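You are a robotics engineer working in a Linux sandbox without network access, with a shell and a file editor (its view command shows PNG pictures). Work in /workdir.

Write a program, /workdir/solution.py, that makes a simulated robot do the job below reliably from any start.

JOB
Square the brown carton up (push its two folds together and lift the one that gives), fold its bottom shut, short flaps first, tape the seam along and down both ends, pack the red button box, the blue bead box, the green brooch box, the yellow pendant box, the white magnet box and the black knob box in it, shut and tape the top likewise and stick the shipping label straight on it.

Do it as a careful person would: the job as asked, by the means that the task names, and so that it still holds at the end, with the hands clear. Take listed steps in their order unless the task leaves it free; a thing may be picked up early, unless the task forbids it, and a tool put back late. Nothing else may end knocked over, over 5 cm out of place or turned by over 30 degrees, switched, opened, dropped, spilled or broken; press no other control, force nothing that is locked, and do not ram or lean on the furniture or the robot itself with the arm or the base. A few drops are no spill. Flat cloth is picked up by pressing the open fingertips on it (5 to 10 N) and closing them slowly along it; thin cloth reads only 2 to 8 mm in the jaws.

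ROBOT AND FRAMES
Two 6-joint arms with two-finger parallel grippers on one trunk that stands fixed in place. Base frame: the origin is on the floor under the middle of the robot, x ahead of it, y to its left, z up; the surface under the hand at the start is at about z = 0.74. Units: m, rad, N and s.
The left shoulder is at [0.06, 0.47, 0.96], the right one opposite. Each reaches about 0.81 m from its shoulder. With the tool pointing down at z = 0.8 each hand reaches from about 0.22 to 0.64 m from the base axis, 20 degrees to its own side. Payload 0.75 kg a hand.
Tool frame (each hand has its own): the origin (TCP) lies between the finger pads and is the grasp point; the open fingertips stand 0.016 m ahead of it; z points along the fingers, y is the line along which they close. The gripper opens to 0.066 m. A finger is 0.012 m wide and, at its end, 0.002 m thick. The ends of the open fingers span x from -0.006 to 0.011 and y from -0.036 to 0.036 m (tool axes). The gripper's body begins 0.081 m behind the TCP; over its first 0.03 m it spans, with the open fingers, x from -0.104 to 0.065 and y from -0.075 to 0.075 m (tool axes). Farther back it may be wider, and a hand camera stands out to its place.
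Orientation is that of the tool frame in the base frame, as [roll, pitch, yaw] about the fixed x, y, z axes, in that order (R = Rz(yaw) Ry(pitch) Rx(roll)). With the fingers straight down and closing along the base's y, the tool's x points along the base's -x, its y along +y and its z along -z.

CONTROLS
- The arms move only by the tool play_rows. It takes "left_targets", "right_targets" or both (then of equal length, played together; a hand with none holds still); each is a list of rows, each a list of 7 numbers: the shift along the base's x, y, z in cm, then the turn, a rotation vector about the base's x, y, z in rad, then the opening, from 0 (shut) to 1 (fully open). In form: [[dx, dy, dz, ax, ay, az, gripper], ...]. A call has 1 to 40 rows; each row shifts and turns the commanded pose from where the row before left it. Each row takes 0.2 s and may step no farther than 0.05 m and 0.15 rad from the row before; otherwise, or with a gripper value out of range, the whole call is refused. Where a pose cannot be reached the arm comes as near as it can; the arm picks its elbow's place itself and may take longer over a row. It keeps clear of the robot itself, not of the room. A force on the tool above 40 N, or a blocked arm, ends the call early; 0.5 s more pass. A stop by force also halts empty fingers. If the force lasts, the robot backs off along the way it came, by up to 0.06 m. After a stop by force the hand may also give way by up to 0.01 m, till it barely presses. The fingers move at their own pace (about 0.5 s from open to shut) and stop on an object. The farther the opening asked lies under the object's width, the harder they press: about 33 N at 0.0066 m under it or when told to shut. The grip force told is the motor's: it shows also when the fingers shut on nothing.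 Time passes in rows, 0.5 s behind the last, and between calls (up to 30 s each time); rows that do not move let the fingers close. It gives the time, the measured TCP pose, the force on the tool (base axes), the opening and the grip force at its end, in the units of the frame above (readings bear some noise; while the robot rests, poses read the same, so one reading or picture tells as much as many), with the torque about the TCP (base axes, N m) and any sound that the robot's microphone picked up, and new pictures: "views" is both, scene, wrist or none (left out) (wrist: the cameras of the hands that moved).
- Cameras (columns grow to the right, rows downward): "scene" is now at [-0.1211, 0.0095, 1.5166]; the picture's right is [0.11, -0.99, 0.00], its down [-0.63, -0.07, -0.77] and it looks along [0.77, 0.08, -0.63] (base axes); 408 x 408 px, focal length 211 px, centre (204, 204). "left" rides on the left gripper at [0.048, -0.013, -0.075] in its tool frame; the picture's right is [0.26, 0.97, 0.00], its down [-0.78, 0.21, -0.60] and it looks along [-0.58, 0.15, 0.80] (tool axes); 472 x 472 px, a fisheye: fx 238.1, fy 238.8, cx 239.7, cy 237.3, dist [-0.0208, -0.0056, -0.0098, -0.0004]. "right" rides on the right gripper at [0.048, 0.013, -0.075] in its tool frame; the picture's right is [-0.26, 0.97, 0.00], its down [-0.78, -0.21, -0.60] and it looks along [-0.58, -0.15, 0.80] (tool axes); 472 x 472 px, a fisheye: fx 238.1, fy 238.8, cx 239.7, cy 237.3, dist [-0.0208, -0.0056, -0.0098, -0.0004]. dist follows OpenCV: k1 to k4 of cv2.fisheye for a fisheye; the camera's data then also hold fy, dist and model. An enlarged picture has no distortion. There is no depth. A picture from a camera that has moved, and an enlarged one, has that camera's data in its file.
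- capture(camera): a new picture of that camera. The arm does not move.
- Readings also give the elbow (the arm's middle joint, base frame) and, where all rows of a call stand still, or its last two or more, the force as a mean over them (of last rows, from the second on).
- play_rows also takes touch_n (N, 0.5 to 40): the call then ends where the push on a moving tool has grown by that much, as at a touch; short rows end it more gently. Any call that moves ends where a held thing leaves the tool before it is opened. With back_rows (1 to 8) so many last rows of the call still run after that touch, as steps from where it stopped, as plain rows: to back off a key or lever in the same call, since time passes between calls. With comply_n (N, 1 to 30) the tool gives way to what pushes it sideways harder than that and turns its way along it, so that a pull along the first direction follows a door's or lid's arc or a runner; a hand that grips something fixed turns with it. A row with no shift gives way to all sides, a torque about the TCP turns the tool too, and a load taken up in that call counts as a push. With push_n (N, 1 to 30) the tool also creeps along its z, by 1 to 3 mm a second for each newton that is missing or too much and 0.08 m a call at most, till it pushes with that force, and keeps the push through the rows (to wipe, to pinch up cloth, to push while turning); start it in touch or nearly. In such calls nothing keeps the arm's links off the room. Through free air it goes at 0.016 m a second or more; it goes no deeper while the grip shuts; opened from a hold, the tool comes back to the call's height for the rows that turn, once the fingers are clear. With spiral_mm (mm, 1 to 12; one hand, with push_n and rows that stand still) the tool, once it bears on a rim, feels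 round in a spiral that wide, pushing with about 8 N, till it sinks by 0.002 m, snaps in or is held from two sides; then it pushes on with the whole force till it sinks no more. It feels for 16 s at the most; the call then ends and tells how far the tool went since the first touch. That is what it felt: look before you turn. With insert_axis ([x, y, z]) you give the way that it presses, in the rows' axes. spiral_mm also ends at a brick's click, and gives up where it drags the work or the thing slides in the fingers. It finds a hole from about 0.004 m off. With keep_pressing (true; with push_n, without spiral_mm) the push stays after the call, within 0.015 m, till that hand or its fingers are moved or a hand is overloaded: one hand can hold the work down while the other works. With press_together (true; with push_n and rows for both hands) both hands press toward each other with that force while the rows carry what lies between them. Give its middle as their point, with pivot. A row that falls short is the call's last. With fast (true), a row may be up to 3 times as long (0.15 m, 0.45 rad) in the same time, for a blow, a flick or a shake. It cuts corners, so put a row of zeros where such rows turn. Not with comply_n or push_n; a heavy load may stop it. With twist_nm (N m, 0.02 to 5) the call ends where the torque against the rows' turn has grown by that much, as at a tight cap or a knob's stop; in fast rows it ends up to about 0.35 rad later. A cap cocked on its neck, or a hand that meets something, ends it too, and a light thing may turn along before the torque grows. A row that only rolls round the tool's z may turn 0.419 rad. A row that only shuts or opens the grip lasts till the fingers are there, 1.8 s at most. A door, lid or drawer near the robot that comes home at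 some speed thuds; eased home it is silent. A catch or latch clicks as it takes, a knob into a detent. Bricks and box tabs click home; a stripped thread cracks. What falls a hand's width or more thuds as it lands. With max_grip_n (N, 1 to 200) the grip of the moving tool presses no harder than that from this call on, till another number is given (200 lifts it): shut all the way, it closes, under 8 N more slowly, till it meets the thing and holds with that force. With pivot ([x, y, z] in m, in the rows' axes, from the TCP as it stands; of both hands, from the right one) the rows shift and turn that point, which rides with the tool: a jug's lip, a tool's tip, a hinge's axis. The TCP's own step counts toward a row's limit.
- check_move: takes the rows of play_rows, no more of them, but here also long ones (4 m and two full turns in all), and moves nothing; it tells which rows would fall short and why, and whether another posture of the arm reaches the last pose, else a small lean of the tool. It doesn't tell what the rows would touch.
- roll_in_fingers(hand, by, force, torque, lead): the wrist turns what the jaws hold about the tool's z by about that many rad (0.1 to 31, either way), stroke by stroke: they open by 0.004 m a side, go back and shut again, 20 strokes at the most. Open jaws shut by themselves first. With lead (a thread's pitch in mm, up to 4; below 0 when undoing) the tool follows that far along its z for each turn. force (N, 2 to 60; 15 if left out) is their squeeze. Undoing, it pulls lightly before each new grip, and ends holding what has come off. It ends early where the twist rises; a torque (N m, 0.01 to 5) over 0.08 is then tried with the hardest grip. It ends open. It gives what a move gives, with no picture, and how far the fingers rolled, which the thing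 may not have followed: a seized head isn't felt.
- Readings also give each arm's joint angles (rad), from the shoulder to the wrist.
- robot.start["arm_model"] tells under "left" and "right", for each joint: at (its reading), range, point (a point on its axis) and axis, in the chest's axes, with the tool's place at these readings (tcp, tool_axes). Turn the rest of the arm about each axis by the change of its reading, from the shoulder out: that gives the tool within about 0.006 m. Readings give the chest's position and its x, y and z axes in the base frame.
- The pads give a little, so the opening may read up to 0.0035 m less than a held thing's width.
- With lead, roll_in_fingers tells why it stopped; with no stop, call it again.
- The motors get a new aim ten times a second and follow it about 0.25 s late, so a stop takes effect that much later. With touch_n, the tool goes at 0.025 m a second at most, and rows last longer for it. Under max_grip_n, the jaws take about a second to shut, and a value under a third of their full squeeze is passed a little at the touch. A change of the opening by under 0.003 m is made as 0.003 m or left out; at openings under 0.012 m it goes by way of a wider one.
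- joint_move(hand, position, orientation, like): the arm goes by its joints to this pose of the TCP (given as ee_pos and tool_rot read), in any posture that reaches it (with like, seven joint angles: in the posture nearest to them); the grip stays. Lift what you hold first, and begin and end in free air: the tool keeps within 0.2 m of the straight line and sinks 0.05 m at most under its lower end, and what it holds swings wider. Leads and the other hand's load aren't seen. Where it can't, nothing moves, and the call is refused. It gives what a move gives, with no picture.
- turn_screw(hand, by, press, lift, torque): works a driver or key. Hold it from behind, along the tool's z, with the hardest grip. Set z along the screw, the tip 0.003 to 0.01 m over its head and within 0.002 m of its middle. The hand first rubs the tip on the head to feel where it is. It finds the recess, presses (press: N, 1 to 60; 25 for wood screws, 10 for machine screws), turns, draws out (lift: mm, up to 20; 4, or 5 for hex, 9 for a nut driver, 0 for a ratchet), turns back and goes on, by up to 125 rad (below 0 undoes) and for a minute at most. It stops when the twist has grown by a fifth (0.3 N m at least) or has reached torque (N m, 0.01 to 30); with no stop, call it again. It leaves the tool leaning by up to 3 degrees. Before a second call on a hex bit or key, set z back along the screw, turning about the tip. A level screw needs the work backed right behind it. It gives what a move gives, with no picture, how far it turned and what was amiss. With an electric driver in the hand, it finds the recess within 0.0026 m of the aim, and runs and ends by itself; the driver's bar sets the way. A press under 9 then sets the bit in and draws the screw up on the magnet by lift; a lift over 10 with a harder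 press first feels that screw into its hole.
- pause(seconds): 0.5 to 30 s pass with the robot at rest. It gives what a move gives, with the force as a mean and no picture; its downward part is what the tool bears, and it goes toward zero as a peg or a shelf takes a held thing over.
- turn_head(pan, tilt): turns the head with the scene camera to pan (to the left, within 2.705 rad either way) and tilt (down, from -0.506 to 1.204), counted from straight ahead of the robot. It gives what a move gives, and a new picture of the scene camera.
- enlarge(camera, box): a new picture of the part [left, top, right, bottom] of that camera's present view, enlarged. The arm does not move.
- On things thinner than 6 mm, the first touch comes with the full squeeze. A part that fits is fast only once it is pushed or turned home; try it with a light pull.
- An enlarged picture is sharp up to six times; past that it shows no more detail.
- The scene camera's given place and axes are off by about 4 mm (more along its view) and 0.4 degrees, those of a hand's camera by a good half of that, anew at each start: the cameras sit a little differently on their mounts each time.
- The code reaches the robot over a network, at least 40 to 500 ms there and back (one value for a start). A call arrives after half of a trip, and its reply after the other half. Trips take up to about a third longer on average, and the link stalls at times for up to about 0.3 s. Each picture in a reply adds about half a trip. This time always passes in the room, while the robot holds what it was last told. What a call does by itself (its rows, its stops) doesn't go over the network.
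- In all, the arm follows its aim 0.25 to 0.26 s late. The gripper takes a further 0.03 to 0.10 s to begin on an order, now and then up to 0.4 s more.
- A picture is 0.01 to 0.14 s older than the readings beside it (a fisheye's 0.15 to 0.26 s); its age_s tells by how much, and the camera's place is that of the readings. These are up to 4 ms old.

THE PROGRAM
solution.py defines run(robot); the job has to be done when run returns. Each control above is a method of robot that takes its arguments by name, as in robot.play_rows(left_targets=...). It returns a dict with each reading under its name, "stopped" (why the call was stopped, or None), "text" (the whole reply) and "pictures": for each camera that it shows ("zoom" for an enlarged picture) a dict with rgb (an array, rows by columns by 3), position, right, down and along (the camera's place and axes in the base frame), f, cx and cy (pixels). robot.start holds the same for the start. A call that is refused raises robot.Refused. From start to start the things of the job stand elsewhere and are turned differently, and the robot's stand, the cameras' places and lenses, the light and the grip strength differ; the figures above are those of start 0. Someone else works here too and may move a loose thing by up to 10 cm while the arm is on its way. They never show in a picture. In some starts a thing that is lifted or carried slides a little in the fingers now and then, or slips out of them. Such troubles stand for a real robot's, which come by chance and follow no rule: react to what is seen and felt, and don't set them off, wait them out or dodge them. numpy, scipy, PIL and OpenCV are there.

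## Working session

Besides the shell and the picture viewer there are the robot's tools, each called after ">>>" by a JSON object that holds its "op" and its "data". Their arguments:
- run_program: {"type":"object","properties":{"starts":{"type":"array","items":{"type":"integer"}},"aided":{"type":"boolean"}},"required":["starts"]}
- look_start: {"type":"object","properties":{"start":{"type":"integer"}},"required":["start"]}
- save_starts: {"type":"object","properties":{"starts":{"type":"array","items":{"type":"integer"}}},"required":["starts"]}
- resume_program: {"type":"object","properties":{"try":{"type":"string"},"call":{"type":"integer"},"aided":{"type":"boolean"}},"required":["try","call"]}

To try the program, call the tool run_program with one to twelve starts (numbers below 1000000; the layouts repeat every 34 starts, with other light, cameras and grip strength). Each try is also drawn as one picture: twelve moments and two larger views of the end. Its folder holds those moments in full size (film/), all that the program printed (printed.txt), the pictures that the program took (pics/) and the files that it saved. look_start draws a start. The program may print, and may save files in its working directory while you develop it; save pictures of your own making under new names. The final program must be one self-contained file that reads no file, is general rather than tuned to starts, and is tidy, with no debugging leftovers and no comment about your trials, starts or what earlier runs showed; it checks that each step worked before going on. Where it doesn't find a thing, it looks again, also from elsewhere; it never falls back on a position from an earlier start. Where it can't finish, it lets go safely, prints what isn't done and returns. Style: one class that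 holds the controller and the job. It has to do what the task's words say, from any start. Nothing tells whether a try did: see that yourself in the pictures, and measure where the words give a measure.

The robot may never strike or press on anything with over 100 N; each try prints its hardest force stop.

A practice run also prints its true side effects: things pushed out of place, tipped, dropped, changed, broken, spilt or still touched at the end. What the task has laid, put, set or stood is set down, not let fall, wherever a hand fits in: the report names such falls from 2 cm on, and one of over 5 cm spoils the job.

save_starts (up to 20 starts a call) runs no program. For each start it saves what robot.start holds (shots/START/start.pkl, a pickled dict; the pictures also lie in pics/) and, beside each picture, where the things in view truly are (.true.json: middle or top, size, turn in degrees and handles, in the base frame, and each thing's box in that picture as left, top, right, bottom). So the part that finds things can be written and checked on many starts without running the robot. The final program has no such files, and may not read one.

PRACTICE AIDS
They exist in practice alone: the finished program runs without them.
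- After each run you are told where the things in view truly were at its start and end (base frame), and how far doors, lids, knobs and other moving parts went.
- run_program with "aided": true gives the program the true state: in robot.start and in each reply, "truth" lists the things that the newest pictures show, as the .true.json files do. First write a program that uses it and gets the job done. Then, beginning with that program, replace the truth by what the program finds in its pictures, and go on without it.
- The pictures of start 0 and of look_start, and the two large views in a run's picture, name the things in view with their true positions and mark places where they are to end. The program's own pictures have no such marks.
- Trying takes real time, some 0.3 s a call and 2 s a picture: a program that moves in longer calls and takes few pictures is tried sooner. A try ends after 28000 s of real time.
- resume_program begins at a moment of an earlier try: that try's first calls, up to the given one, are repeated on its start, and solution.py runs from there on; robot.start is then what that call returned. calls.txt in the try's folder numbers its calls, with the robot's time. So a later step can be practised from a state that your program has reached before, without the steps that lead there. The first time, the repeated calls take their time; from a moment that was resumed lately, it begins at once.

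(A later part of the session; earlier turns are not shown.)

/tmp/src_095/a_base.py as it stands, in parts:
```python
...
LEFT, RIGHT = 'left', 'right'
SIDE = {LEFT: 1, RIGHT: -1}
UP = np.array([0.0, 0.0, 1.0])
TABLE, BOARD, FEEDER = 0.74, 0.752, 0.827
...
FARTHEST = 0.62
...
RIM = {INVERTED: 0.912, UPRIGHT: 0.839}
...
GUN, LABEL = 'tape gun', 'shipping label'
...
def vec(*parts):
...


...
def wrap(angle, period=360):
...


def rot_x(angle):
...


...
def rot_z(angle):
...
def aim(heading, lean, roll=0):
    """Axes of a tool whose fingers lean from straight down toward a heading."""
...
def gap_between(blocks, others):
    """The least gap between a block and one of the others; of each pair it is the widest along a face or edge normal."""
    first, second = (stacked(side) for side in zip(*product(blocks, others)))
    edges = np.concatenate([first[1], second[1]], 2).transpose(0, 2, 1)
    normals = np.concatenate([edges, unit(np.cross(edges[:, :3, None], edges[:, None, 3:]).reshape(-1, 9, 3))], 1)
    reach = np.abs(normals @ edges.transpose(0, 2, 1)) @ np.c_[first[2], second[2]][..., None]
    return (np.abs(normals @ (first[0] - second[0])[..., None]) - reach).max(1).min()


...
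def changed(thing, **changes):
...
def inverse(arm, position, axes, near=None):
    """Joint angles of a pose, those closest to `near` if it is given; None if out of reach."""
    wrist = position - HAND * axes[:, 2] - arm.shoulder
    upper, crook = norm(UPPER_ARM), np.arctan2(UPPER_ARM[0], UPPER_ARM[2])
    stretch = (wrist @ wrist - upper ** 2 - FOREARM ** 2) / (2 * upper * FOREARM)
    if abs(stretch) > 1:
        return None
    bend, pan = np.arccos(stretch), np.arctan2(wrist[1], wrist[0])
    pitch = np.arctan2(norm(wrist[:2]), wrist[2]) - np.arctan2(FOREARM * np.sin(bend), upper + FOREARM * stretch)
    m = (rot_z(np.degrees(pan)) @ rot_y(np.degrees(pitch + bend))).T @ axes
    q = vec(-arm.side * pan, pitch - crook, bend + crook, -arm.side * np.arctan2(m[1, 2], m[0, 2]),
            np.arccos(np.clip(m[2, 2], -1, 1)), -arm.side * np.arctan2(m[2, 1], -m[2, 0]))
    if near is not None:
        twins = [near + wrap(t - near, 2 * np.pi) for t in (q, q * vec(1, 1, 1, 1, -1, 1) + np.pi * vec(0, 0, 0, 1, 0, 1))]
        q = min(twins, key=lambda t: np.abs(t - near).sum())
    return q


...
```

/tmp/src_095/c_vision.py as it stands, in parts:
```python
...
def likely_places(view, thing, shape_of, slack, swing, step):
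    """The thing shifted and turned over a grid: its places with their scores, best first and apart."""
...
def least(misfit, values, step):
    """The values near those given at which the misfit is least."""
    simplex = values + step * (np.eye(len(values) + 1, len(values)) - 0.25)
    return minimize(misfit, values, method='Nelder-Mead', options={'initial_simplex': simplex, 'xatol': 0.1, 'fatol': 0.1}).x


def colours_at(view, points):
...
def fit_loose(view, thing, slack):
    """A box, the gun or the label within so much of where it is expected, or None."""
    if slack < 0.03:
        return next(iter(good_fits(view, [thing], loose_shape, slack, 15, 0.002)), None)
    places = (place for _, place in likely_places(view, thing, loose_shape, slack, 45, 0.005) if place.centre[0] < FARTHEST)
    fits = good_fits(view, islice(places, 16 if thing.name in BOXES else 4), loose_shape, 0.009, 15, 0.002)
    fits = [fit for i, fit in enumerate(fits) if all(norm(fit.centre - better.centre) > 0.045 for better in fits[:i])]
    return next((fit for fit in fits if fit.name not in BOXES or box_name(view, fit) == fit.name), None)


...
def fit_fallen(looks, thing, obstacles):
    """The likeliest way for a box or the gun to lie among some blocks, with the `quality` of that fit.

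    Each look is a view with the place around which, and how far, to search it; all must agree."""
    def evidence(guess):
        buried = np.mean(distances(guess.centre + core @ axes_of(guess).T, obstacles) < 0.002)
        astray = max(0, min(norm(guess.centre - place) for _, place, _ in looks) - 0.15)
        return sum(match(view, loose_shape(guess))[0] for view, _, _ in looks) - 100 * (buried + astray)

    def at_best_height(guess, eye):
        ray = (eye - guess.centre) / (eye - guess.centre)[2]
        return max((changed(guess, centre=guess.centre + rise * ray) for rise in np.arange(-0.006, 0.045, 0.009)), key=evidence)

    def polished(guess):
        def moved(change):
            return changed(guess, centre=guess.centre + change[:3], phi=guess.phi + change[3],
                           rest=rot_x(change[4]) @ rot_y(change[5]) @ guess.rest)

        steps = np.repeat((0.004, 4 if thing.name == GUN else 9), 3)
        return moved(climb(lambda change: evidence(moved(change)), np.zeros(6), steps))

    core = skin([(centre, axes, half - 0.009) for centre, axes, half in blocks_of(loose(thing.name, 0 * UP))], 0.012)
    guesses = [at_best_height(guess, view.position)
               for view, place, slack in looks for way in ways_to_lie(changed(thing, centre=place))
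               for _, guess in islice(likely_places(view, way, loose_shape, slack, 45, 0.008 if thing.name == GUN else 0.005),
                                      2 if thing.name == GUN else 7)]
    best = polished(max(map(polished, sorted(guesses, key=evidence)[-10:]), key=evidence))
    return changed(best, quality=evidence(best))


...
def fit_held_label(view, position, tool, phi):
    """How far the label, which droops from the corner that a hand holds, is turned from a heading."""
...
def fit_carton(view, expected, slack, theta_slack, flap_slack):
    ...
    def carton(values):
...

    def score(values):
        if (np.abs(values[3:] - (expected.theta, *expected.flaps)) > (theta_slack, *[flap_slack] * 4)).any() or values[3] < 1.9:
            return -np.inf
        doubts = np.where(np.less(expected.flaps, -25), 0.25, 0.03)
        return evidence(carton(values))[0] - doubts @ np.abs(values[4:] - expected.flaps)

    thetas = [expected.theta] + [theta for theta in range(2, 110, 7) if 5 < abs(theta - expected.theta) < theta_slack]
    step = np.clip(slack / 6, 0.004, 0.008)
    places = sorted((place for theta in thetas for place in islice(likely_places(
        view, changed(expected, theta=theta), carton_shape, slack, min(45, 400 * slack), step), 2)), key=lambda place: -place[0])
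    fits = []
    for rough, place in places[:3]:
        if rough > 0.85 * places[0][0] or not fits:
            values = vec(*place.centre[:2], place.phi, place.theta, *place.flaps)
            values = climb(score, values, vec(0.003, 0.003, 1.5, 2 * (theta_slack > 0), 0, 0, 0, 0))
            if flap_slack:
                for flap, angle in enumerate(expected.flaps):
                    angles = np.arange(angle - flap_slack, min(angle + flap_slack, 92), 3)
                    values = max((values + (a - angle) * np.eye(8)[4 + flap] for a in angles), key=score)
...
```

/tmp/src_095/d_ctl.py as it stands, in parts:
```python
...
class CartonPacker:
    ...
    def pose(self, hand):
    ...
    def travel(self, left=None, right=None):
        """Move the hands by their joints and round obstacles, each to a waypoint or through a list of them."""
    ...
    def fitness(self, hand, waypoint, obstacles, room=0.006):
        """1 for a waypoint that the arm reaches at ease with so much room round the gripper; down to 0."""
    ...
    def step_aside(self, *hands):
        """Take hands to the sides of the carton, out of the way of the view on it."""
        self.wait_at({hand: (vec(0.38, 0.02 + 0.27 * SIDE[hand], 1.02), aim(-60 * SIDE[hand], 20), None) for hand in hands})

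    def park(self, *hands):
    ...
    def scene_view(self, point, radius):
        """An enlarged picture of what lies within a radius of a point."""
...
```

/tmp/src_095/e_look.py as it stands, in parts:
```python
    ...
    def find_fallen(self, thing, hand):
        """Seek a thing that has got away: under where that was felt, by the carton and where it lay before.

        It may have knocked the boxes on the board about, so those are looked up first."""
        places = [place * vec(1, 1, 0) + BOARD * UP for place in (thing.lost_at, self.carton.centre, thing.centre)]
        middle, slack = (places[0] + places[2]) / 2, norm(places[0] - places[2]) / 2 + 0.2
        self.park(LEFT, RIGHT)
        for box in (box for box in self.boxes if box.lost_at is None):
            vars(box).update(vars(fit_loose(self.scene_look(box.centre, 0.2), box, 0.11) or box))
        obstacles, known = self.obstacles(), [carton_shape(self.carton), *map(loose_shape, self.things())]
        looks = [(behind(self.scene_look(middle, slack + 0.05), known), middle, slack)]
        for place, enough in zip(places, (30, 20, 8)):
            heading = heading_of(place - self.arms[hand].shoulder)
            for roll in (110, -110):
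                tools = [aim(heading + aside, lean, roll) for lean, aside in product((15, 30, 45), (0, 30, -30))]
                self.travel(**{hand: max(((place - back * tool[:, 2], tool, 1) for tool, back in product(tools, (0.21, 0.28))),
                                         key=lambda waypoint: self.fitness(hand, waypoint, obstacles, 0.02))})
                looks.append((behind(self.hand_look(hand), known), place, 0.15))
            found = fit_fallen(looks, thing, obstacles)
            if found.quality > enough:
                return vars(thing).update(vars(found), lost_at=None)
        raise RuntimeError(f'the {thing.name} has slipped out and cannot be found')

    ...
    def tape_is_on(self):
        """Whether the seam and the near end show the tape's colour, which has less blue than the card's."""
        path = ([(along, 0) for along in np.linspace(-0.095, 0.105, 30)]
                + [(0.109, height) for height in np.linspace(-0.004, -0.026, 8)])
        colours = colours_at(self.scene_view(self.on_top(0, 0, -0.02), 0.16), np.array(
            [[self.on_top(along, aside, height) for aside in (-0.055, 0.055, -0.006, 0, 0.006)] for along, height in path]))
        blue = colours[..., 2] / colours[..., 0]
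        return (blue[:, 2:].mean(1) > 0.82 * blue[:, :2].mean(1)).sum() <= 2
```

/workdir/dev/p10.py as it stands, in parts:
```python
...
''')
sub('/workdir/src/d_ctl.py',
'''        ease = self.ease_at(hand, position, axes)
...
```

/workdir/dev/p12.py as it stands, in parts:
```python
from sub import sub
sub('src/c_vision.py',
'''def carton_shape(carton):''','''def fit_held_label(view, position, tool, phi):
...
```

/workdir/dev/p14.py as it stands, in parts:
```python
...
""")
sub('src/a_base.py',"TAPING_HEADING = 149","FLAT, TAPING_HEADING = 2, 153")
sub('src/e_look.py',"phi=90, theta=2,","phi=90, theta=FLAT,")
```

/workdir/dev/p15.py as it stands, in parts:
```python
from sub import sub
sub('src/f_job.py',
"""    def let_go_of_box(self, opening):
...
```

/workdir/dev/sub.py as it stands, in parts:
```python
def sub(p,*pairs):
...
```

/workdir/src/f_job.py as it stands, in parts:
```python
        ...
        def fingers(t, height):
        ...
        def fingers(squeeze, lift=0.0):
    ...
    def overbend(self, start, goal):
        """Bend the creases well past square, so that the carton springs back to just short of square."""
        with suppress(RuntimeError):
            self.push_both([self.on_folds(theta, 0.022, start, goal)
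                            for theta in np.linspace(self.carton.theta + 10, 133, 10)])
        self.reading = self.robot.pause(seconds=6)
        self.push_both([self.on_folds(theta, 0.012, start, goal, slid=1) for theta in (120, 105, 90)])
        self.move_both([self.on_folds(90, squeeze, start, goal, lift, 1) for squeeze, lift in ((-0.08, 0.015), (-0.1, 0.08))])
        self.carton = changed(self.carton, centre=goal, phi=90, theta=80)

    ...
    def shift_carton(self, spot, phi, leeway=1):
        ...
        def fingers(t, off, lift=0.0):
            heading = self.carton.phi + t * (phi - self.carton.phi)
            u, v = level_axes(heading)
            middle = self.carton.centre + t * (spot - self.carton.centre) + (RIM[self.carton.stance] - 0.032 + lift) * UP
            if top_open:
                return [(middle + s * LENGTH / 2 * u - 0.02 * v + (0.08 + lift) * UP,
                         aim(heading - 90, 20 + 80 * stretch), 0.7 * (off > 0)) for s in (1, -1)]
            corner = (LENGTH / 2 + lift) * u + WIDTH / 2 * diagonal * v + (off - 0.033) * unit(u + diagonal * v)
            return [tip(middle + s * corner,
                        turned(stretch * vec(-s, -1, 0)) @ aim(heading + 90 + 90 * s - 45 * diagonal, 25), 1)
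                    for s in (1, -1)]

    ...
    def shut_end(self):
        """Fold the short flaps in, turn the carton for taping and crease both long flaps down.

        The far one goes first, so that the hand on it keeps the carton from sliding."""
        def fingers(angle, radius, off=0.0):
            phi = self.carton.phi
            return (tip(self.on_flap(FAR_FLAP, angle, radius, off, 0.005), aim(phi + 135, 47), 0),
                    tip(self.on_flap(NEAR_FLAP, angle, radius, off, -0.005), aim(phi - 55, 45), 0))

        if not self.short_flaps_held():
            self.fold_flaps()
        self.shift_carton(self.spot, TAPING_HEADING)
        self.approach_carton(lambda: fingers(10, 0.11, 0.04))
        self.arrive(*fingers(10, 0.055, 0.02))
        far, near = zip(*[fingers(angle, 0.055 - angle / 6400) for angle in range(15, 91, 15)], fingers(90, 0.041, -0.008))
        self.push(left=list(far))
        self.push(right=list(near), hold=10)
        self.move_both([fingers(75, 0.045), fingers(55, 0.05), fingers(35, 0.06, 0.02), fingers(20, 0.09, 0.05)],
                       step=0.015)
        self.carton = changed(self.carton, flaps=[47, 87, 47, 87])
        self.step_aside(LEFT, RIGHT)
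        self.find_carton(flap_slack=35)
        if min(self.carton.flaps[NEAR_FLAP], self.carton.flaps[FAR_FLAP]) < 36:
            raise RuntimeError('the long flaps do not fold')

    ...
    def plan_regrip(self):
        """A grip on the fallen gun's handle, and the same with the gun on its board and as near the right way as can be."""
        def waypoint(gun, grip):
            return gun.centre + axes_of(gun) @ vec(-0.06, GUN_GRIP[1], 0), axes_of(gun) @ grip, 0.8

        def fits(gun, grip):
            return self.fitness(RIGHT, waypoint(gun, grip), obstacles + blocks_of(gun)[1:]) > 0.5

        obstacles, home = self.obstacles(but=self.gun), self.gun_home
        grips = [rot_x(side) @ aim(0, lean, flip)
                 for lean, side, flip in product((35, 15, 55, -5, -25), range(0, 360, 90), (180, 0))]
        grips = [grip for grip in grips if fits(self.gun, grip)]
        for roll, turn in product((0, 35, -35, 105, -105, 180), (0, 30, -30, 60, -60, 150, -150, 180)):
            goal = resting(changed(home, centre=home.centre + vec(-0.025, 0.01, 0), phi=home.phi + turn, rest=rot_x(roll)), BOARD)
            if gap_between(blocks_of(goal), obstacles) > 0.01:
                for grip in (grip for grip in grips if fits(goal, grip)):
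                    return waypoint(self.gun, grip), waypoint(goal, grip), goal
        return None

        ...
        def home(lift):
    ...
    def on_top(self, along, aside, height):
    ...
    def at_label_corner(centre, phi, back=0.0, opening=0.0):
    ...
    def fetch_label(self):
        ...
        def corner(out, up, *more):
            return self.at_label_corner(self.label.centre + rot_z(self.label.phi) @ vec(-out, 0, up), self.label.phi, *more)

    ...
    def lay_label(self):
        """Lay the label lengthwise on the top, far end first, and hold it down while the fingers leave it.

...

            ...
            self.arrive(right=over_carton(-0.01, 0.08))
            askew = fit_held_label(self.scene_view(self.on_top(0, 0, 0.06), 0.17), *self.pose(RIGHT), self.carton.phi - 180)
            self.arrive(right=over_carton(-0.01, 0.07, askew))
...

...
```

```bash
cd /workdir && cp solution.py /tmp/before.py && cat > dev/p16.py <<'EOF'
from sub import sub
sub('src/a_base.py',
'"""The least gap between a block and one of the others; of each pair it is the widest along a face or edge normal."""',
'"""The least gap between a block and one of the others; a pair\'s gap is its widest along a face or edge normal."""',
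"        twins = [near + wrap(t - near, 2 * np.pi) for t in (q, q * vec(1, 1, 1, 1, -1, 1) + np.pi * vec(0, 0, 0, 1, 0, 1))]",
"        twins = [near + wrap(t - near, 2 * np.pi)\n                 for t in (q, q * vec(1, 1, 1, 1, -1, 1) + np.pi * vec(0, 0, 0, 1, 0, 1))]")
sub('src/c_vision.py',
"method='Nelder-Mead', options=","method='Nelder-Mead',\n                    options=",
"slack, 45, 0.005) if place.centre[0] < FARTHEST)","slack, 45, 0.005)\n              if place.centre[0] < FARTHEST)",
"np.arange(-0.006, 0.045, 0.009)), key=evidence)","np.arange(-0.006, 0.045, 0.009)),\n                   key=evidence)",
"""               for _, guess in islice(likely_places(view, way, loose_shape, slack, 45, 0.008 if thing.name == GUN else 0.005),
                                      2 if thing.name == GUN else 7)]""",
"""               for _, guess in islice(likely_places(view, way, loose_shape, slack, 45, step), count)]""",
"    guesses = [at_best_height(guess, view.position)\n","    step, count = (0.008, 2) if thing.name == GUN else (0.005, 7)\n    guesses = [at_best_height(guess, view.position)\n",
"        if (np.abs(values[3:] - (expected.theta, *expected.flaps)) > (theta_slack, *[flap_slack] * 4)).any() or values[3] < 1.9:",
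"        changes = np.abs(values[3:] - (expected.theta, *expected.flaps))\n        if (changes > (theta_slack, *[flap_slack] * 4)).any() or values[3] < 1.9:",
"doubts @ np.abs(values[4:] - expected.flaps)","doubts @ changes[1:]",
"""    step = np.clip(slack / 6, 0.004, 0.008)
    places = sorted((place for theta in thetas for place in islice(likely_places(
        view, changed(expected, theta=theta), carton_shape, slack, min(45, 400 * slack), step), 2)), key=lambda place: -place[0])
""","""    swing, step = min(45, 400 * slack), np.clip(slack / 6, 0.004, 0.008)
    places = sorted((place for theta in thetas for place in islice(likely_places(
        view, changed(expected, theta=theta), carton_shape, slack, swing, step), 2)), key=lambda place: -place[0])
""")
sub('src/d_ctl.py',
"aim(-60 * SIDE[hand], 20), None) for hand in hands})","aim(-60 * SIDE[hand], 20), None)\n                      for hand in hands})")
sub('src/e_look.py',
"""                self.travel(**{hand: max(((place - back * tool[:, 2], tool, 1) for tool, back in product(tools, (0.21, 0.28))),
                                         key=lambda waypoint: self.fitness(hand, waypoint, obstacles, 0.02))})
""","""                lookouts = [(place - back * tool[:, 2], tool, 1) for tool, back in product(tools, (0.21, 0.28))]
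                self.travel(**{hand: max(lookouts, key=lambda waypoint: self.fitness(hand, waypoint, obstacles, 0.02))})
""",
"""        colours = colours_at(self.scene_view(self.on_top(0, 0, -0.02), 0.16), np.array(
            [[self.on_top(along, aside, height) for aside in (-0.055, 0.055, -0.006, 0, 0.006)] for along, height in path]))
""","""        points = [[self.on_top(along, aside, height) for aside in (-0.055, 0.055, -0.006, 0, 0.006)]
                  for along, height in path]
        colours = colours_at(self.scene_view(self.on_top(0, 0, -0.02), 0.16), np.array(points))
""")
sub('src/f_job.py',
"start, goal, lift, 1) for squeeze, lift in","start, goal, lift, 1)\n                        for squeeze, lift in",
"            middle = self.carton.centre + t * (spot - self.carton.centre) + (RIM[self.carton.stance] - 0.032 + lift) * UP",
"            middle = (self.carton.centre + t * (spot - self.carton.centre)\n                      + (RIM[self.carton.stance] - 0.032 + lift) * UP)",
"range(15, 91, 15)], fingers(90, 0.041, -0.008))","range(15, 91, 15)],\n                        fingers(90, 0.041, -0.008))",
'''"""A grip on the fallen gun's handle, and the same with the gun on its board and as near the right way as can be."""''',
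'''"""A grip on the fallen gun's handle, and the same with the gun on its board, righted as far as can be."""''',
"phi=home.phi + turn, rest=rot_x(roll)), BOARD)","phi=home.phi + turn,\n                                   rest=rot_x(roll)), BOARD)",
"            return self.at_label_corner(self.label.centre + rot_z(self.label.phi) @ vec(-out, 0, up), self.label.phi, *more)",
"            centre = self.label.centre + rot_z(self.label.phi) @ vec(-out, 0, up)\n            return self.at_label_corner(centre, self.label.phi, *more)",
"            askew = fit_held_label(self.scene_view(self.on_top(0, 0, 0.06), 0.17), *self.pose(RIGHT), self.carton.phi - 180)",
"            view = self.scene_view(self.on_top(0, 0, 0.06), 0.17)\n            askew = fit_held_label(view, *self.pose(RIGHT), self.carton.phi - 180)")
EOF
cd dev && python3 p16.py && cd .. && ./mk.sh "LIMIT=7200" && awk 'length>120{print FILENAME":"FNR": "$0}' src/*.py; timeout 550 python3 dev/mock2.py 19 0 2>&1 | tail -5; ./mk.sh final
```

```text
lay_tape:1677/roll things right 19:0.008 0:0.008 (2)
lay_tape:1678/move things right 0:0.011 19:0.011 (2)
return_gun:1596/withdraw things right 19:0.006 0:0.006 (2)
lay_tape:1673/arrive -laden r 0:-0.528 (1)
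press_on_wall:1616/roll -laden r 0:-0.525 (1)
```

>>> {"op": "run_program", "data": {"starts": [208,209,210,211,212,213]}}

```text
start 208: the program ran to its end; ended at 1045 s after 535 calls; force stops 0; side effects: none; picture: runs/097_start208/film.png
truly, at the start (base frame, m): brown carton middle [0.465, 0.1, 0.742], turned -90.0 degrees; red button box middle [0.395, 0.397, 0.769], turned -87.0 degrees; brown carton inside top [0.423, 0.1, 0.818], turned -90.0 degrees; blue bead box middle [0.395, 0.303, 0.769], turned -94.0 degrees; green brooch box middle [0.485, 0.397, 0.769], turned -89.0 degrees; yellow pendant box middle [0.485, 0.303, 0.769], turned -87.0 degrees; white magnet box middle [0.575, 0.397, 0.769], turned -94.0 degrees; black knob box middle [0.575, 0.303, 0.769], turned -89.0 degrees; shipping label middle [0.5, -0.407, 0.827], turned -90.0 degrees; brown carton back bottom flap middle [0.379, -0.05, 0.751], turned to 0.0 degrees (shut 90.0, open 0.0); brown carton front bottom flap middle [0.379, 0.1, 0.742], turned to 0.0 degrees (shut 90.0, open 0.0); brown carton left bottom flap middle [0.383, 0.13, 0.748], turned to 0.0 degrees (shut 90.0, open 0.0); order board middle [0.485, 0.35, 0.746], turned -90.0 degrees; brown carton back wall middle [0.466, -0.05, 0.751], turned to 178.0 degrees (shut 90.0, open 0.0); brown carton left wall middle [0.465, 0.13, 0.748], turned to 2.0 degrees (shut 90.0, open 0.0); brown carton back top flap middle [0.552, -0.05, 0.751], turned to 0.0 degrees (shut 90.0, open 0.0)
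truly, at the end (base frame, m): brown carton middle [0.442, 0.055, 0.79], turned -30.0 degrees; black knob box middle [0.388, -0.042, 0.76], turned -120.0 degrees; shipping label middle [0.391, -0.036, 0.84], turned -120.0 degrees; brown carton back top flap middle [0.387, -0.046, 0.838], turned to 90.3 degrees (shut 90.0, open 0.0); red tape gun middle [0.51, -0.261, 0.781], turned -1.0 degrees; brown carton back wall middle [0.367, -0.079, 0.79], turned to 91.3 degrees (shut 90.0, open 0.0); brown carton right top flap middle [0.464, -0.047, 0.834], turned to 90.0 degrees (shut 90.0, open 0.0); order board middle [0.485, 0.35, 0.746], turned -90.0 degrees; tape board middle [0.505, -0.335, 0.746], turned -90.0 degrees; label feeder middle [0.526, -0.407, 0.789], turned -90.0 degrees; brown carton right wall middle [0.497, -0.066, 0.79], turned to 88.7 degrees (shut 90.0, open 0.0); brown carton front top flap middle [0.423, 0.022, 0.838], turned to 90.3 degrees (shut 90.0, open 0.0); brown carton left top flap middle [0.346, 0.023, 0.834], turned to 90.0 degrees (shut 90.0, open 0.0); brown carton left wall middle [0.312, 0.042, 0.79], turned to 88.7 degrees (shut 90.0, open 0.0)
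truly, parts that move: brown carton back bottom flap turns from 90 (shut) to 0 (open) degrees: 0 at the start, -1.7 to 90.3 on the way, 90 at the end; brown carton front bottom flap turns from 90 (shut) to 0 (open) degrees: 0 at the start, -0.9 to 90.3 on the way, 90 at the end; brown carton left bottom flap turns from 90 (shut) to 0 (open) degrees: 0 at the start, 0 to 106.1 on the way, 89.7 at the end; brown carton back wall turns from 90 (shut) to 0 (open) degrees: 178 at the start, 45 to 178 on the way, 91.3 at the end; brown carton left wall turns from 90 (shut) to 0 (open) degrees: 2 at the start, 2 to 135 on the way, 88.7 at the end; brown carton back top flap turns from 90 (shut) to 0 (open) degrees: 0 at the start, -71.9 to 90.3 on the way, 90.3 at the end; brown carton left top flap turns from 90 (shut) to 0 (open) degrees: 0 at the start, 0 to 106 on the way, 90 at the end; brown carton front top flap turns from 90 (shut) to 0 (open) degrees: 0 at the start, -67.6 to 90.3 on the way, 90.3 at the end

start 209: the program ran to its end; ended at 1094 s after 537 calls; force stops 0; side effects: none; picture: runs/097_start209/film.png
truly, at the start (base frame, m): brown carton middle [0.427, 0.058, 0.742], turned -77.0 degrees; red button box middle [0.347, 0.351, 0.769], turned -88.0 degrees; brown carton inside top [0.386, 0.048, 0.818], turned -77.0 degrees; blue bead box middle [0.345, 0.257, 0.769], turned -95.0 degrees; green brooch box middle [0.437, 0.349, 0.769], turned -90.0 degrees; yellow pendant box middle [0.435, 0.255, 0.769], turned -88.0 degrees; white magnet box middle [0.527, 0.347, 0.769], turned -95.0 degrees; black knob box middle [0.525, 0.253, 0.769], turned -90.0 degrees; shipping label middle [0.428, -0.473, 0.827], turned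 -89.0 degrees; brown carton back bottom flap middle [0.378, -0.108, 0.751], turned to 0.0 degrees (shut 90.0, open 0.0); brown carton front bottom flap middle [0.343, 0.038, 0.742], turned to 0.0 degrees (shut 90.0, open 0.0); brown carton back wall middle [0.462, -0.088, 0.751], turned to 178.0 degrees (shut 90.0, open 0.0); brown carton left bottom flap middle [0.34, 0.068, 0.748], turned to 0.0 degrees (shut 90.0, open 0.0); brown carton left wall middle [0.42, 0.088, 0.748], turned to 2.0 degrees (shut 90.0, open 0.0); brown carton back top flap middle [0.546, -0.067, 0.751], turned to 0.0 degrees (shut 90.0, open 0.0); brown carton front top flap middle [0.511, 0.078, 0.742], turned to 0.0 degrees (shut 90.0, open 0.0)
truly, at the end (base frame, m): brown carton middle [0.454, 0.056, 0.79], turned -28.0 degrees; black knob box middle [0.402, -0.044, 0.76], turned -118.0 degrees; shipping label middle [0.408, -0.036, 0.84], turned -118.0 degrees; red tape gun middle [0.44, -0.327, 0.781], turned 1.0 degrees; brown carton back top flap middle [0.403, -0.047, 0.838], turned to 90.3 degrees (shut 90.0, open 0.0); order board middle [0.436, 0.302, 0.746], turned -91.0 degrees; brown carton back wall middle [0.385, -0.081, 0.79], turned to 91.2 degrees (shut 90.0, open 0.0); brown carton right top flap middle [0.48, -0.045, 0.834], turned to 90.0 degrees (shut 90.0, open 0.0); tape board middle [0.432, -0.401, 0.746], turned -89.0 degrees; brown carton right wall middle [0.514, -0.062, 0.79], turned to 88.8 degrees (shut 90.0, open 0.0); brown carton left top flap middle [0.359, 0.02, 0.834], turned to 90.0 degrees (shut 90.0, open 0.0); brown carton front top flap middle [0.437, 0.023, 0.838], turned to 90.2 degrees (shut 90.0, open 0.0); label feeder middle [0.454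, -0.473, 0.789], turned -89.0 degrees; brown carton left wall middle [0.325, 0.037, 0.79], turned to 88.8 degrees (shut 90.0, open 0.0); orange t-shirt middle [0.659, 0.521, 0.775], its own corners (two of the hem, then the upper outer ends) [[0.579, 0.526, 0.742], [0.656, 0.545, 0.741], [0.676, 0.421, 0.741], [0.599, 0.593, 0.743]], the middle of its top edge [0.752, 0.469, 0.742], 18% lying open; carton leaflet middle [0.709, 0.073, 0.873], turned -89.0 degrees
truly, parts that move: brown carton back bottom flap turns from 90 (shut) to 0 (open) degrees: 0 at the start, -1.6 to 90.3 on the way, 90 at the end; brown carton front bottom flap turns from 90 (shut) to 0 (open) degrees: 0 at the start, -0.1 to 90.3 on the way, 90 at the end; brown carton back wall turns from 90 (shut) to 0 (open) degrees: 178 at the start, 45 to 178 on the way, 91.2 at the end; brown carton left bottom flap turns from 90 (shut) to 0 (open) degrees: 0 at the start, 0 to 104.4 on the way, 89.7 at the end; brown carton left wall turns from 90 (shut) to 0 (open) degrees: 2 at the start, 2 to 135 on the way, 88.8 at the end; brown carton back top flap turns from 90 (shut) to 0 (open) degrees: 0 at the start, -65.5 to 90.3 on the way, 90.3 at the end; brown carton front top flap turns from 90 (shut) to 0 (open) degrees: 0 at the start, -72.7 to 90.3 on the way, 90.2 at the end; brown carton left top flap turns from 90 (shut) to 0 (open) degrees: 0 at the start, 0 to 108.8 on the way, 90 at the end

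start 210: the program ran to its end; ended at 914 s after 474 calls; force stops 0; side effects: none; picture: runs/097_start210/film.png
truly, at the start (base frame, m): red button box middle [0.396, 0.338, 0.769], turned -82.0 degrees; brown carton inside top [0.406, 0.065, 0.818], turned -103.0 degrees; blue bead box middle [0.404, 0.244, 0.769], turned -89.0 degrees; green brooch box middle [0.485, 0.346, 0.769], turned -84.0 degrees; yellow pendant box middle [0.494, 0.252, 0.769], turned -82.0 degrees; white magnet box middle [0.575, 0.354, 0.769], turned -89.0 degrees; black knob box middle [0.583, 0.261, 0.769], turned -84.0 degrees; shipping label middle [0.483, -0.435, 0.827], turned -91.0 degrees; brown carton back bottom flap middle [0.329, -0.07, 0.751], turned to 0.0 degrees (shut 90.0, open 0.0); brown carton back wall middle [0.413, -0.09, 0.751], turned to 178.0 degrees (shut 90.0, open 0.0); brown carton front bottom flap middle [0.363, 0.075, 0.742], turned to 0.0 degrees (shut 90.0, open 0.0); order board middle [0.489, 0.299, 0.746], turned -85.0 degrees; brown carton left bottom flap middle [0.374, 0.104, 0.748], turned to 0.0 degrees (shut 90.0, open 0.0); brown carton left wall middle [0.454, 0.085, 0.748], turned to 2.0 degrees (shut 90.0, open 0.0); brown carton back top flap middle [0.497, -0.11, 0.751], turned to 0.0 degrees (shut 90.0, open 0.0); brown carton front top flap middle [0.531, 0.036, 0.742], turned to 0.0 degrees (shut 90.0, open 0.0)
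truly, at the end (base frame, m): brown carton middle [0.454, 0.063, 0.79], turned -27.0 degrees; black knob box middle [0.404, -0.039, 0.76], turned -118.0 degrees; shipping label middle [0.403, -0.031, 0.84], turned -118.0 degrees; brown carton back top flap middle [0.403, -0.041, 0.838], turned to 90.3 degrees (shut 90.0, open 0.0); red tape gun middle [0.495, -0.288, 0.781], turned 0.0 degrees; brown carton back wall middle [0.386, -0.074, 0.79], turned to 91.1 degrees (shut 90.0, open 0.0); brown carton right top flap middle [0.481, -0.038, 0.834], turned to 89.9 degrees (shut 90.0, open 0.0); order board middle [0.489, 0.3, 0.746], turned -85.0 degrees; tape board middle [0.489, -0.363, 0.746], turned -91.0 degrees; brown carton right wall middle [0.515, -0.055, 0.79], turned to 88.9 degrees (shut 90.0, open 0.0); label feeder middle [0.509, -0.435, 0.789], turned -91.0 degrees; brown carton left top flap middle [0.359, 0.026, 0.834], turned to 89.9 degrees (shut 90.0, open 0.0); brown carton front top flap middle [0.437, 0.029, 0.838], turned to 90.2 degrees (shut 90.0, open 0.0); brown carton left wall middle [0.325, 0.043, 0.79], turned to 88.9 degrees (shut 90.0, open 0.0)
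truly, parts that move: brown carton back bottom flap turns from 90 (shut) to 0 (open) degrees: 0 at the start, -1.7 to 90.3 on the way, 90 at the end; brown carton back wall turns from 90 (shut) to 0 (open) degrees: 178 at the start, 45 to 178 on the way, 91.1 at the end; brown carton front bottom flap turns from 90 (shut) to 0 (open) degrees: 0 at the start, 0 to 90.3 on the way, 90 at the end; brown carton left bottom flap turns from 90 (shut) to 0 (open) degrees: 0 at the start, 0 to 109 on the way, 89.7 at the end; brown carton left wall turns from 90 (shut) to 0 (open) degrees: 2 at the start, 2 to 135 on the way, 88.9 at the end; brown carton back top flap turns from 90 (shut) to 0 (open) degrees: 0 at the start, -65.4 to 90.3 on the way, 90.3 at the end; brown carton front top flap turns from 90 (shut) to 0 (open) degrees: 0 at the start, -69.8 to 90.3 on the way, 90.2 at the end; brown carton left top flap turns from 90 (shut) to 0 (open) degrees: 0 at the start, 0 to 103.4 on the way, 89.9 at the end

start 211: the program ran to its end; ended at 990 s after 481 calls; force stops 0; side effects: none; picture: runs/097_start211/film.png
truly, at the start (base frame, m): brown carton middle [0.381, 0.035, 0.742], turned -79.0 degrees; red button box middle [0.33, 0.325, 0.769], turned -87.0 degrees; brown carton inside top [0.34, 0.027, 0.818], turned -79.0 degrees; blue bead box middle [0.329, 0.231, 0.769], turned -94.0 degrees; green brooch box middle [0.42, 0.325, 0.769], turned -89.0 degrees; yellow pendant box middle [0.419, 0.231, 0.769], turned -87.0 degrees; white magnet box middle [0.51, 0.325, 0.769], turned -94.0 degrees; black knob box middle [0.509, 0.231, 0.769], turned -89.0 degrees; shipping label middle [0.449, -0.467, 0.827], turned -92.0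 degrees; brown carton front bottom flap middle [0.297, 0.019, 0.742], turned to 0.0 degrees (shut 90.0, open 0.0); brown carton left wall middle [0.376, 0.065, 0.748], turned to 2.0 degrees (shut 90.0, open 0.0); brown carton left bottom flap middle [0.295, 0.049, 0.748], turned to 0.0 degrees (shut 90.0, open 0.0); brown carton back wall middle [0.41, -0.112, 0.751], turned to 178.0 degrees (shut 90.0, open 0.0); brown carton back bottom flap middle [0.325, -0.128, 0.751], turned to 0.0 degrees (shut 90.0, open 0.0); brown carton left top flap middle [0.457, 0.081, 0.748], turned to 0.0 degrees (shut 90.0, open 0.0); brown carton front top flap middle [0.466, 0.052, 0.742], turned to 0.0 degrees (shut 90.0, open 0.0)
truly, at the end (base frame, m): brown carton middle [0.448, 0.057, 0.79], turned -27.0 degrees; black knob box middle [0.399, -0.045, 0.76], turned -117.0 degrees; shipping label middle [0.404, -0.036, 0.84], turned -117.0 degrees; red tape gun middle [0.462, -0.32, 0.781], turned -2.0 degrees; brown carton back top flap middle [0.399, -0.048, 0.838], turned to 90.3 degrees (shut 90.0, open 0.0); order board middle [0.42, 0.278, 0.746], turned -90.0 degrees; brown carton back wall middle [0.382, -0.082, 0.79], turned to 91.7 degrees (shut 90.0, open 0.0); brown carton right top flap middle [0.476, -0.045, 0.834], turned to 89.9 degrees (shut 90.0, open 0.0); tape board middle [0.457, -0.396, 0.746], turned -92.0 degrees; brown carton right wall middle [0.51, -0.061, 0.79], turned to 88.3 degrees (shut 90.0, open 0.0); brown carton left top flap middle [0.354, 0.019, 0.834], turned to 89.9 degrees (shut 90.0, open 0.0); brown carton front top flap middle [0.431, 0.023, 0.838], turned to 90.2 degrees (shut 90.0, open 0.0); label feeder middle [0.475, -0.468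, 0.789], turned -92.0 degrees; brown carton left wall middle [0.32, 0.036, 0.79], turned to 88.3 degrees (shut 90.0, open 0.0); orange t-shirt middle [0.659, 0.521, 0.775], its own corners (two of the hem, then the upper outer ends) [[0.579, 0.526, 0.742], [0.656, 0.545, 0.741], [0.676, 0.422, 0.741], [0.599, 0.593, 0.743]], the middle of its top edge [0.752, 0.469, 0.742], 18% lying open
truly, parts that move: brown carton front bottom flap turns from 90 (shut) to 0 (open) degrees: 0 at the start, -0.2 to 90.3 on the way, 90 at the end; brown carton left wall turns from 90 (shut) to 0 (open) degrees: 2 at the start, 2 to 135 on the way, 88.3 at the end; brown carton left bottom flap turns from 90 (shut) to 0 (open) degrees: 0 at the start, 0 to 107.4 on the way, 89.7 at the end; brown carton back wall turns from 90 (shut) to 0 (open) degrees: 178 at the start, 45 to 178 on the way, 91.7 at the end; brown carton back bottom flap turns from 90 (shut) to 0 (open) degrees: 0 at the start, -1.6 to 90.3 on the way, 90 at the end; brown carton left top flap turns from 90 (shut) to 0 (open) degrees: 0 at the start, 0 to 107.6 on the way, 89.9 at the end; brown carton front top flap turns from 90 (shut) to 0 (open) degrees: 0 at the start, -70.7 to 90.3 on the way, 90.2 at the end; brown carton back top flap turns from 90 (shut) to 0 (open) degrees: 0 at the start, -67.2 to 90.3 on the way, 90.3 at the end

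start 212: the program ran to its end; ended at 1045 s after 458 calls; force stops 0; side effects: none; picture: runs/097_start212/film.png
truly, at the start (base frame, m): red button box middle [0.401, 0.35, 0.769], turned -89.0 degrees; brown carton inside top [0.449, 0.055, 0.818], turned -116.0 degrees; blue bead box middle [0.399, 0.256, 0.769], turned -96.0 degrees; green brooch box middle [0.491, 0.347, 0.769], turned -91.0 degrees; yellow pendant box middle [0.489, 0.253, 0.769], turned -89.0 degrees; white magnet box middle [0.581, 0.345, 0.769], turned -96.0 degrees; black knob box middle [0.579, 0.251, 0.769], turned -91.0 degrees; shipping label middle [0.5, -0.457, 0.827], turned -90.0 degrees; brown carton back bottom flap middle [0.343, -0.059, 0.751], turned to 0.0 degrees (shut 90.0, open 0.0); brown carton back wall middle [0.42, -0.098, 0.751], turned to 178.0 degrees (shut 90.0, open 0.0); brown carton front bottom flap middle [0.41, 0.075, 0.742], turned to 0.0 degrees (shut 90.0, open 0.0); brown carton left bottom flap middle [0.426, 0.1, 0.748], turned to 0.0 degrees (shut 90.0, open 0.0); order board middle [0.49, 0.3, 0.746], turned -92.0 degrees; brown carton left wall middle [0.5, 0.063, 0.748], turned to 2.0 degrees (shut 90.0, open 0.0); brown carton back top flap middle [0.498, -0.136, 0.751], turned to 0.0 degrees (shut 90.0, open 0.0); brown carton front top flap middle [0.564, -0.002, 0.742], turned to 0.0 degrees (shut 90.0, open 0.0)
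truly, at the end (base frame, m): brown carton middle [0.447, 0.054, 0.79], turned -31.0 degrees; white magnet box middle [0.453, -0.084, 0.764], turned -126.0 degrees; black knob box middle [0.391, -0.045, 0.76], turned -120.0 degrees; shipping label middle [0.399, -0.037, 0.84], turned -119.0 degrees; brown carton back top flap middle [0.392, -0.048, 0.838], turned to 90.3 degrees (shut 90.0, open 0.0); brown carton back wall middle [0.373, -0.08, 0.79], turned to 91.8 degrees (shut 90.0, open 0.0); brown carton right top flap middle [0.468, -0.049, 0.834], turned to 90.0 degrees (shut 90.0, open 0.0); red tape gun middle [0.513, -0.312, 0.781], turned 1.0 degrees; order board middle [0.49, 0.3, 0.746], turned -92.0 degrees; brown carton right wall middle [0.502, -0.068, 0.79], turned to 88.2 degrees (shut 90.0, open 0.0); brown carton left top flap middle [0.351, 0.023, 0.834], turned to 90.0 degrees (shut 90.0, open 0.0); brown carton front top flap middle [0.428, 0.021, 0.838], turned to 90.3 degrees (shut 90.0, open 0.0); tape board middle [0.505, -0.385, 0.746], turned -90.0 degrees; label feeder middle [0.526, -0.457, 0.789], turned -90.0 degrees; brown carton left wall middle [0.318, 0.041, 0.79], turned to 88.2 degrees (shut 90.0, open 0.0)
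truly, parts that move: brown carton back bottom flap turns from 90 (shut) to 0 (open) degrees: 0 at the start, -1.7 to 90.3 on the way, 90 at the end; brown carton back wall turns from 90 (shut) to 0 (open) degrees: 178 at the start, 45 to 178 on the way, 91.8 at the end; brown carton front bottom flap turns from 90 (shut) to 0 (open) degrees: 0 at the start, -0.1 to 90.3 on the way, 90 at the end; brown carton left bottom flap turns from 90 (shut) to 0 (open) degrees: 0 at the start, 0 to 105.3 on the way, 89.7 at the end; brown carton left wall turns from 90 (shut) to 0 (open) degrees: 2 at the start, 2 to 135 on the way, 88.2 at the end; brown carton back top flap turns from 90 (shut) to 0 (open) degrees: 0 at the start, -70.2 to 90.3 on the way, 90.3 at the end; brown carton front top flap turns from 90 (shut) to 0 (open) degrees: 0 at the start, -71.2 to 90.3 on the way, 90.3 at the end; brown carton left top flap turns from 90 (shut) to 0 (open) degrees: 0 at the start, 0 to 105.8 on the way, 90 at the end

start 213: the program ran to its end; ended at 940 s after 480 calls; force stops 0; side effects: none; picture: runs/097_start213/film.png
truly, at the start (base frame, m): brown carton middle [0.385, 0.045, 0.742], turned -77.0 degrees; red button box middle [0.345, 0.347, 0.769], turned -87.0 degrees; brown carton inside top [0.344, 0.036, 0.818], turned -77.0 degrees; blue bead box middle [0.345, 0.253, 0.769], turned -94.0 degrees; green brooch box middle [0.435, 0.347, 0.769], turned -89.0 degrees; yellow pendant box middle [0.435, 0.253, 0.769], turned -87.0 degrees; white magnet box middle [0.525, 0.347, 0.769], turned -94.0 degrees; black knob box middle [0.525, 0.253, 0.769], turned -89.0 degrees; shipping label middle [0.431, -0.476, 0.827], turned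 -89.0 degrees; brown carton front bottom flap middle [0.301, 0.026, 0.742], turned to 0.0 degrees (shut 90.0, open 0.0); brown carton left bottom flap middle [0.298, 0.056, 0.748], turned to 0.0 degrees (shut 90.0, open 0.0); brown carton left wall middle [0.378, 0.074, 0.748], turned to 2.0 degrees (shut 90.0, open 0.0); brown carton back bottom flap middle [0.333, -0.12, 0.751], turned to 0.0 degrees (shut 90.0, open 0.0); brown carton back wall middle [0.418, -0.102, 0.751], turned to 178.0 degrees (shut 90.0, open 0.0); brown carton left top flap middle [0.459, 0.092, 0.748], turned to 0.0 degrees (shut 90.0, open 0.0); brown carton front top flap middle [0.469, 0.064, 0.742], turned to 0.0 degrees (shut 90.0, open 0.0)
truly, at the end (base frame, m): brown carton middle [0.455, 0.051, 0.79], turned -28.0 degrees; black knob box middle [0.402, -0.051, 0.76], turned -117.0 degrees; shipping label middle [0.409, -0.04, 0.84], turned -118.0 degrees; red tape gun middle [0.438, -0.333, 0.781], turned 1.0 degrees; brown carton back top flap middle [0.404, -0.053, 0.838], turned to 90.3 degrees (shut 90.0, open 0.0); order board middle [0.435, 0.3, 0.746], turned -90.0 degrees; brown carton back wall middle [0.387, -0.087, 0.79], turned to 91.5 degrees (shut 90.0, open 0.0); brown carton right top flap middle [0.481, -0.051, 0.834], turned to 90.0 degrees (shut 90.0, open 0.0); tape board middle [0.434, -0.404, 0.746], turned -89.0 degrees; brown carton right wall middle [0.515, -0.068, 0.79], turned to 88.5 degrees (shut 90.0, open 0.0); brown carton left top flap middle [0.36, 0.015, 0.834], turned to 90.0 degrees (shut 90.0, open 0.0); brown carton front top flap middle [0.437, 0.017, 0.838], turned to 90.2 degrees (shut 90.0, open 0.0); label feeder middle [0.457,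 -0.476, 0.789], turned -89.0 degrees; brown carton left wall middle [0.326, 0.031, 0.79], turned to 88.5 degrees (shut 90.0, open 0.0); orange t-shirt middle [0.659, 0.521, 0.775], its own corners (two of the hem, then the upper outer ends) [[0.579, 0.526, 0.742], [0.656, 0.545, 0.741], [0.676, 0.422, 0.741], [0.599, 0.593, 0.743]], the middle of its top edge [0.752, 0.469, 0.742], 18% lying open
truly, parts that move: brown carton front bottom flap turns from 90 (shut) to 0 (open) degrees: 0 at the start, -1.4 to 90.3 on the way, 90 at the end; brown carton left bottom flap turns from 90 (shut) to 0 (open) degrees: 0 at the start, 0 to 104.5 on the way, 89.7 at the end; brown carton left wall turns from 90 (shut) to 0 (open) degrees: 2 at the start, 2 to 135 on the way, 88.5 at the end; brown carton back bottom flap turns from 90 (shut) to 0 (open) degrees: 0 at the start, -1.6 to 90.3 on the way, 90 at the end; brown carton back wall turns from 90 (shut) to 0 (open) degrees: 178 at the start, 45 to 178 on the way, 91.5 at the end; brown carton left top flap turns from 90 (shut) to 0 (open) degrees: 0 at the start, 0 to 106.1 on the way, 90 at the end; brown carton front top flap turns from 90 (shut) to 0 (open) degrees: 0 at the start, -68.4 to 90.3 on the way, 90.2 at the end; brown carton back top flap turns from 90 (shut) to 0 (open) degrees: 0 at the start, -68.9 to 90.3 on the way, 90.3 at the end
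```

```bash
cd /workdir && cp solution.py /tmp/final_097.py && cp -r src /tmp/src_097; ls runs/097_start209 runs/097_start209/film; ls runs/097_start209/pics | tail -5; cat runs/097_*/printed.txt
```

```text
runs/097_start209:
calls.txt
film
film.png
pics
printed.txt
solution.py

runs/097_start209/film:
00_0s.png
01_36s.png
02_64s.png
03_128s.png
04_196s.png
05_244s.png
06_347s.png
07_431s.png
08_594s.png
09_819s.png
10_937s.png
11_1094s.png
578_zoom.png
587_zoom.json
587_zoom.png
588_zoom.json
588_zoom.png
```

View /workdir/runs/097_start209/film.png

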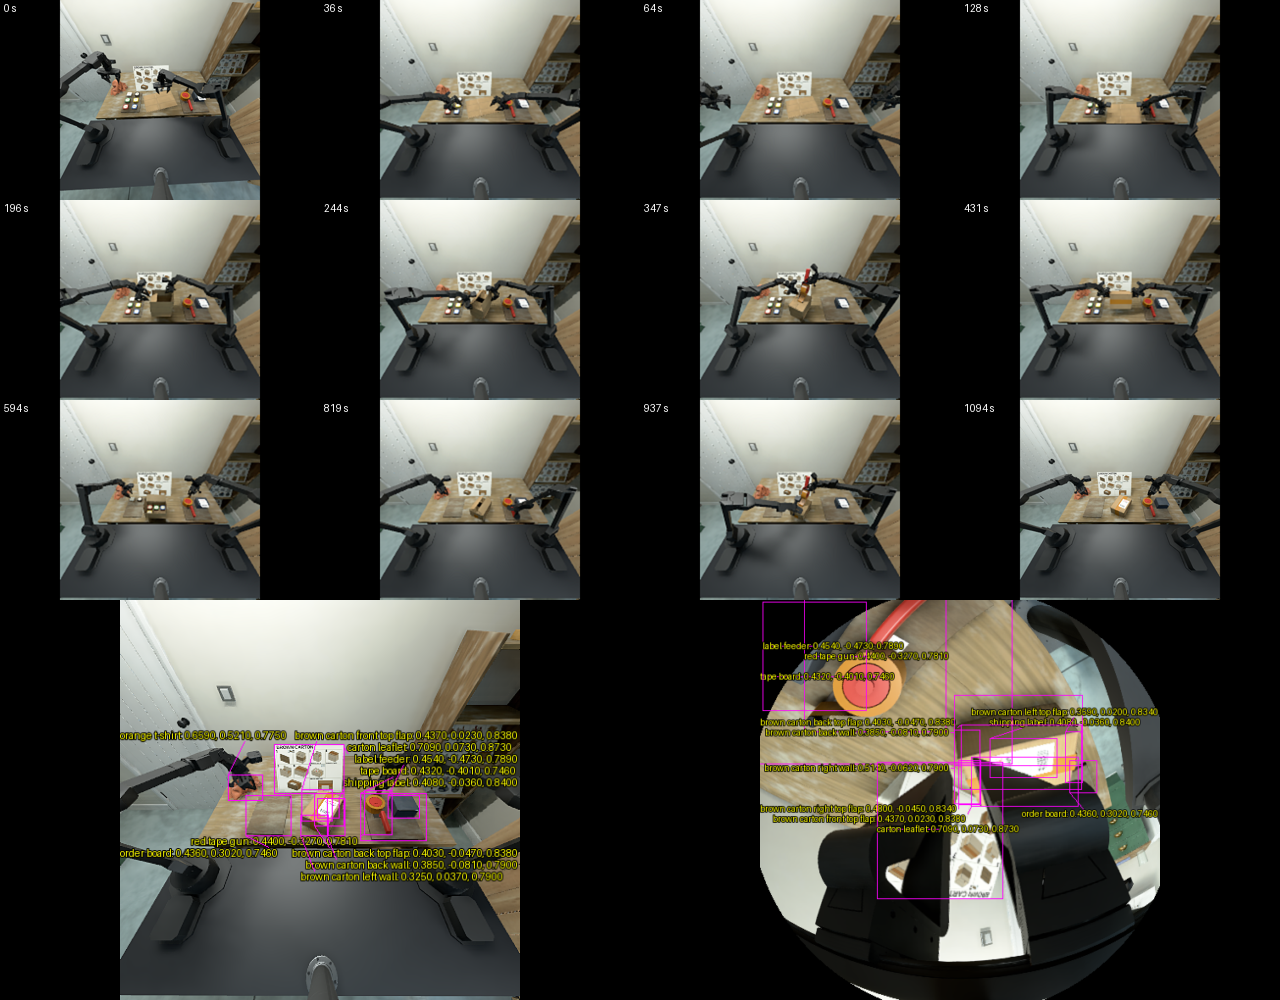

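```bash
cd /workdir && sed -n 200,215p runs/097_start209/calls.txt | cut -c1-200; grep -c enlarge runs/097_start209/calls.txt; cat runs/097_start209/pics/588_zoom.json | head -c 600
```

```text
200 419.6 s play_rows
201 419.8 s enlarge
202 423.8 s play_rows
203 423.9 s enlarge
204 425.4 s play_rows
205 426.4 s play_rows
206 428.1 s play_rows
207 431.4 s play_rows
208 435.1 s play_rows
209 436.7 s play_rows
210 436.9 s enlarge
211 439.6 s play_rows
212 439.8 s enlarge
213 441.4 s play_rows
214 442.5 s play_rows
215 444.1 s play_rows
72
{"position": [-0.1279, 0.0001, 1.5031], "right": [0.0015, -1.0, 0.0], "down": [-0.7505, -0.0011, -0.6609], "along": [0.6609, 0.001, -0.7505], "f": 1108.9, "cx": 163.2, "cy": 163.2, "age_s": 0.081}
```

```bash
cd /workdir && cat > dev/fin.py <<'EOF'
import sys,glob,cv2,numpy as np,os
rows=[]
for run in sorted(glob.glob(f'/workdir/runs/{sys.argv[1]}*'),key=lambda r:int(r.split('start')[-1])):
    P=sorted(glob.glob(run+'/pics/*.png'),key=lambda p:int(os.path.basename(p).split('_')[0]))
    n=lambda p:int(os.path.basename(p).split('_')[0])
    Z=[p for p in P if 'zoom' in p]; L=[p for p in P if 'left' in p and n(p)>120]
    if not L: L=[Z[-1]]
    pick=[[z for z in Z if n(z)<n(L[0])][-5], ([z for z in Z if n(z)>n(L[-1])]+Z[-1:]*2)[1], Z[-1]]
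    im=np.hstack([cv2.resize(cv2.imread(p)[c:-c,c:-c],(220,220),interpolation=cv2.INTER_AREA) for p,c in zip(pick,(60,70,5))])
    cv2.putText(im,run.split('start')[-1],(4,16),0,.6,(255,255,255),2); rows.append(im)
if len(rows)%2: rows.append(rows[0]*0)
cv2.imwrite('/workdir/v.png',np.vstack([np.hstack(rows[i:i+2]) for i in range(0,len(rows),2)]))
EOF
python3 dev/fin.py 097
```

```text
(no output)
```

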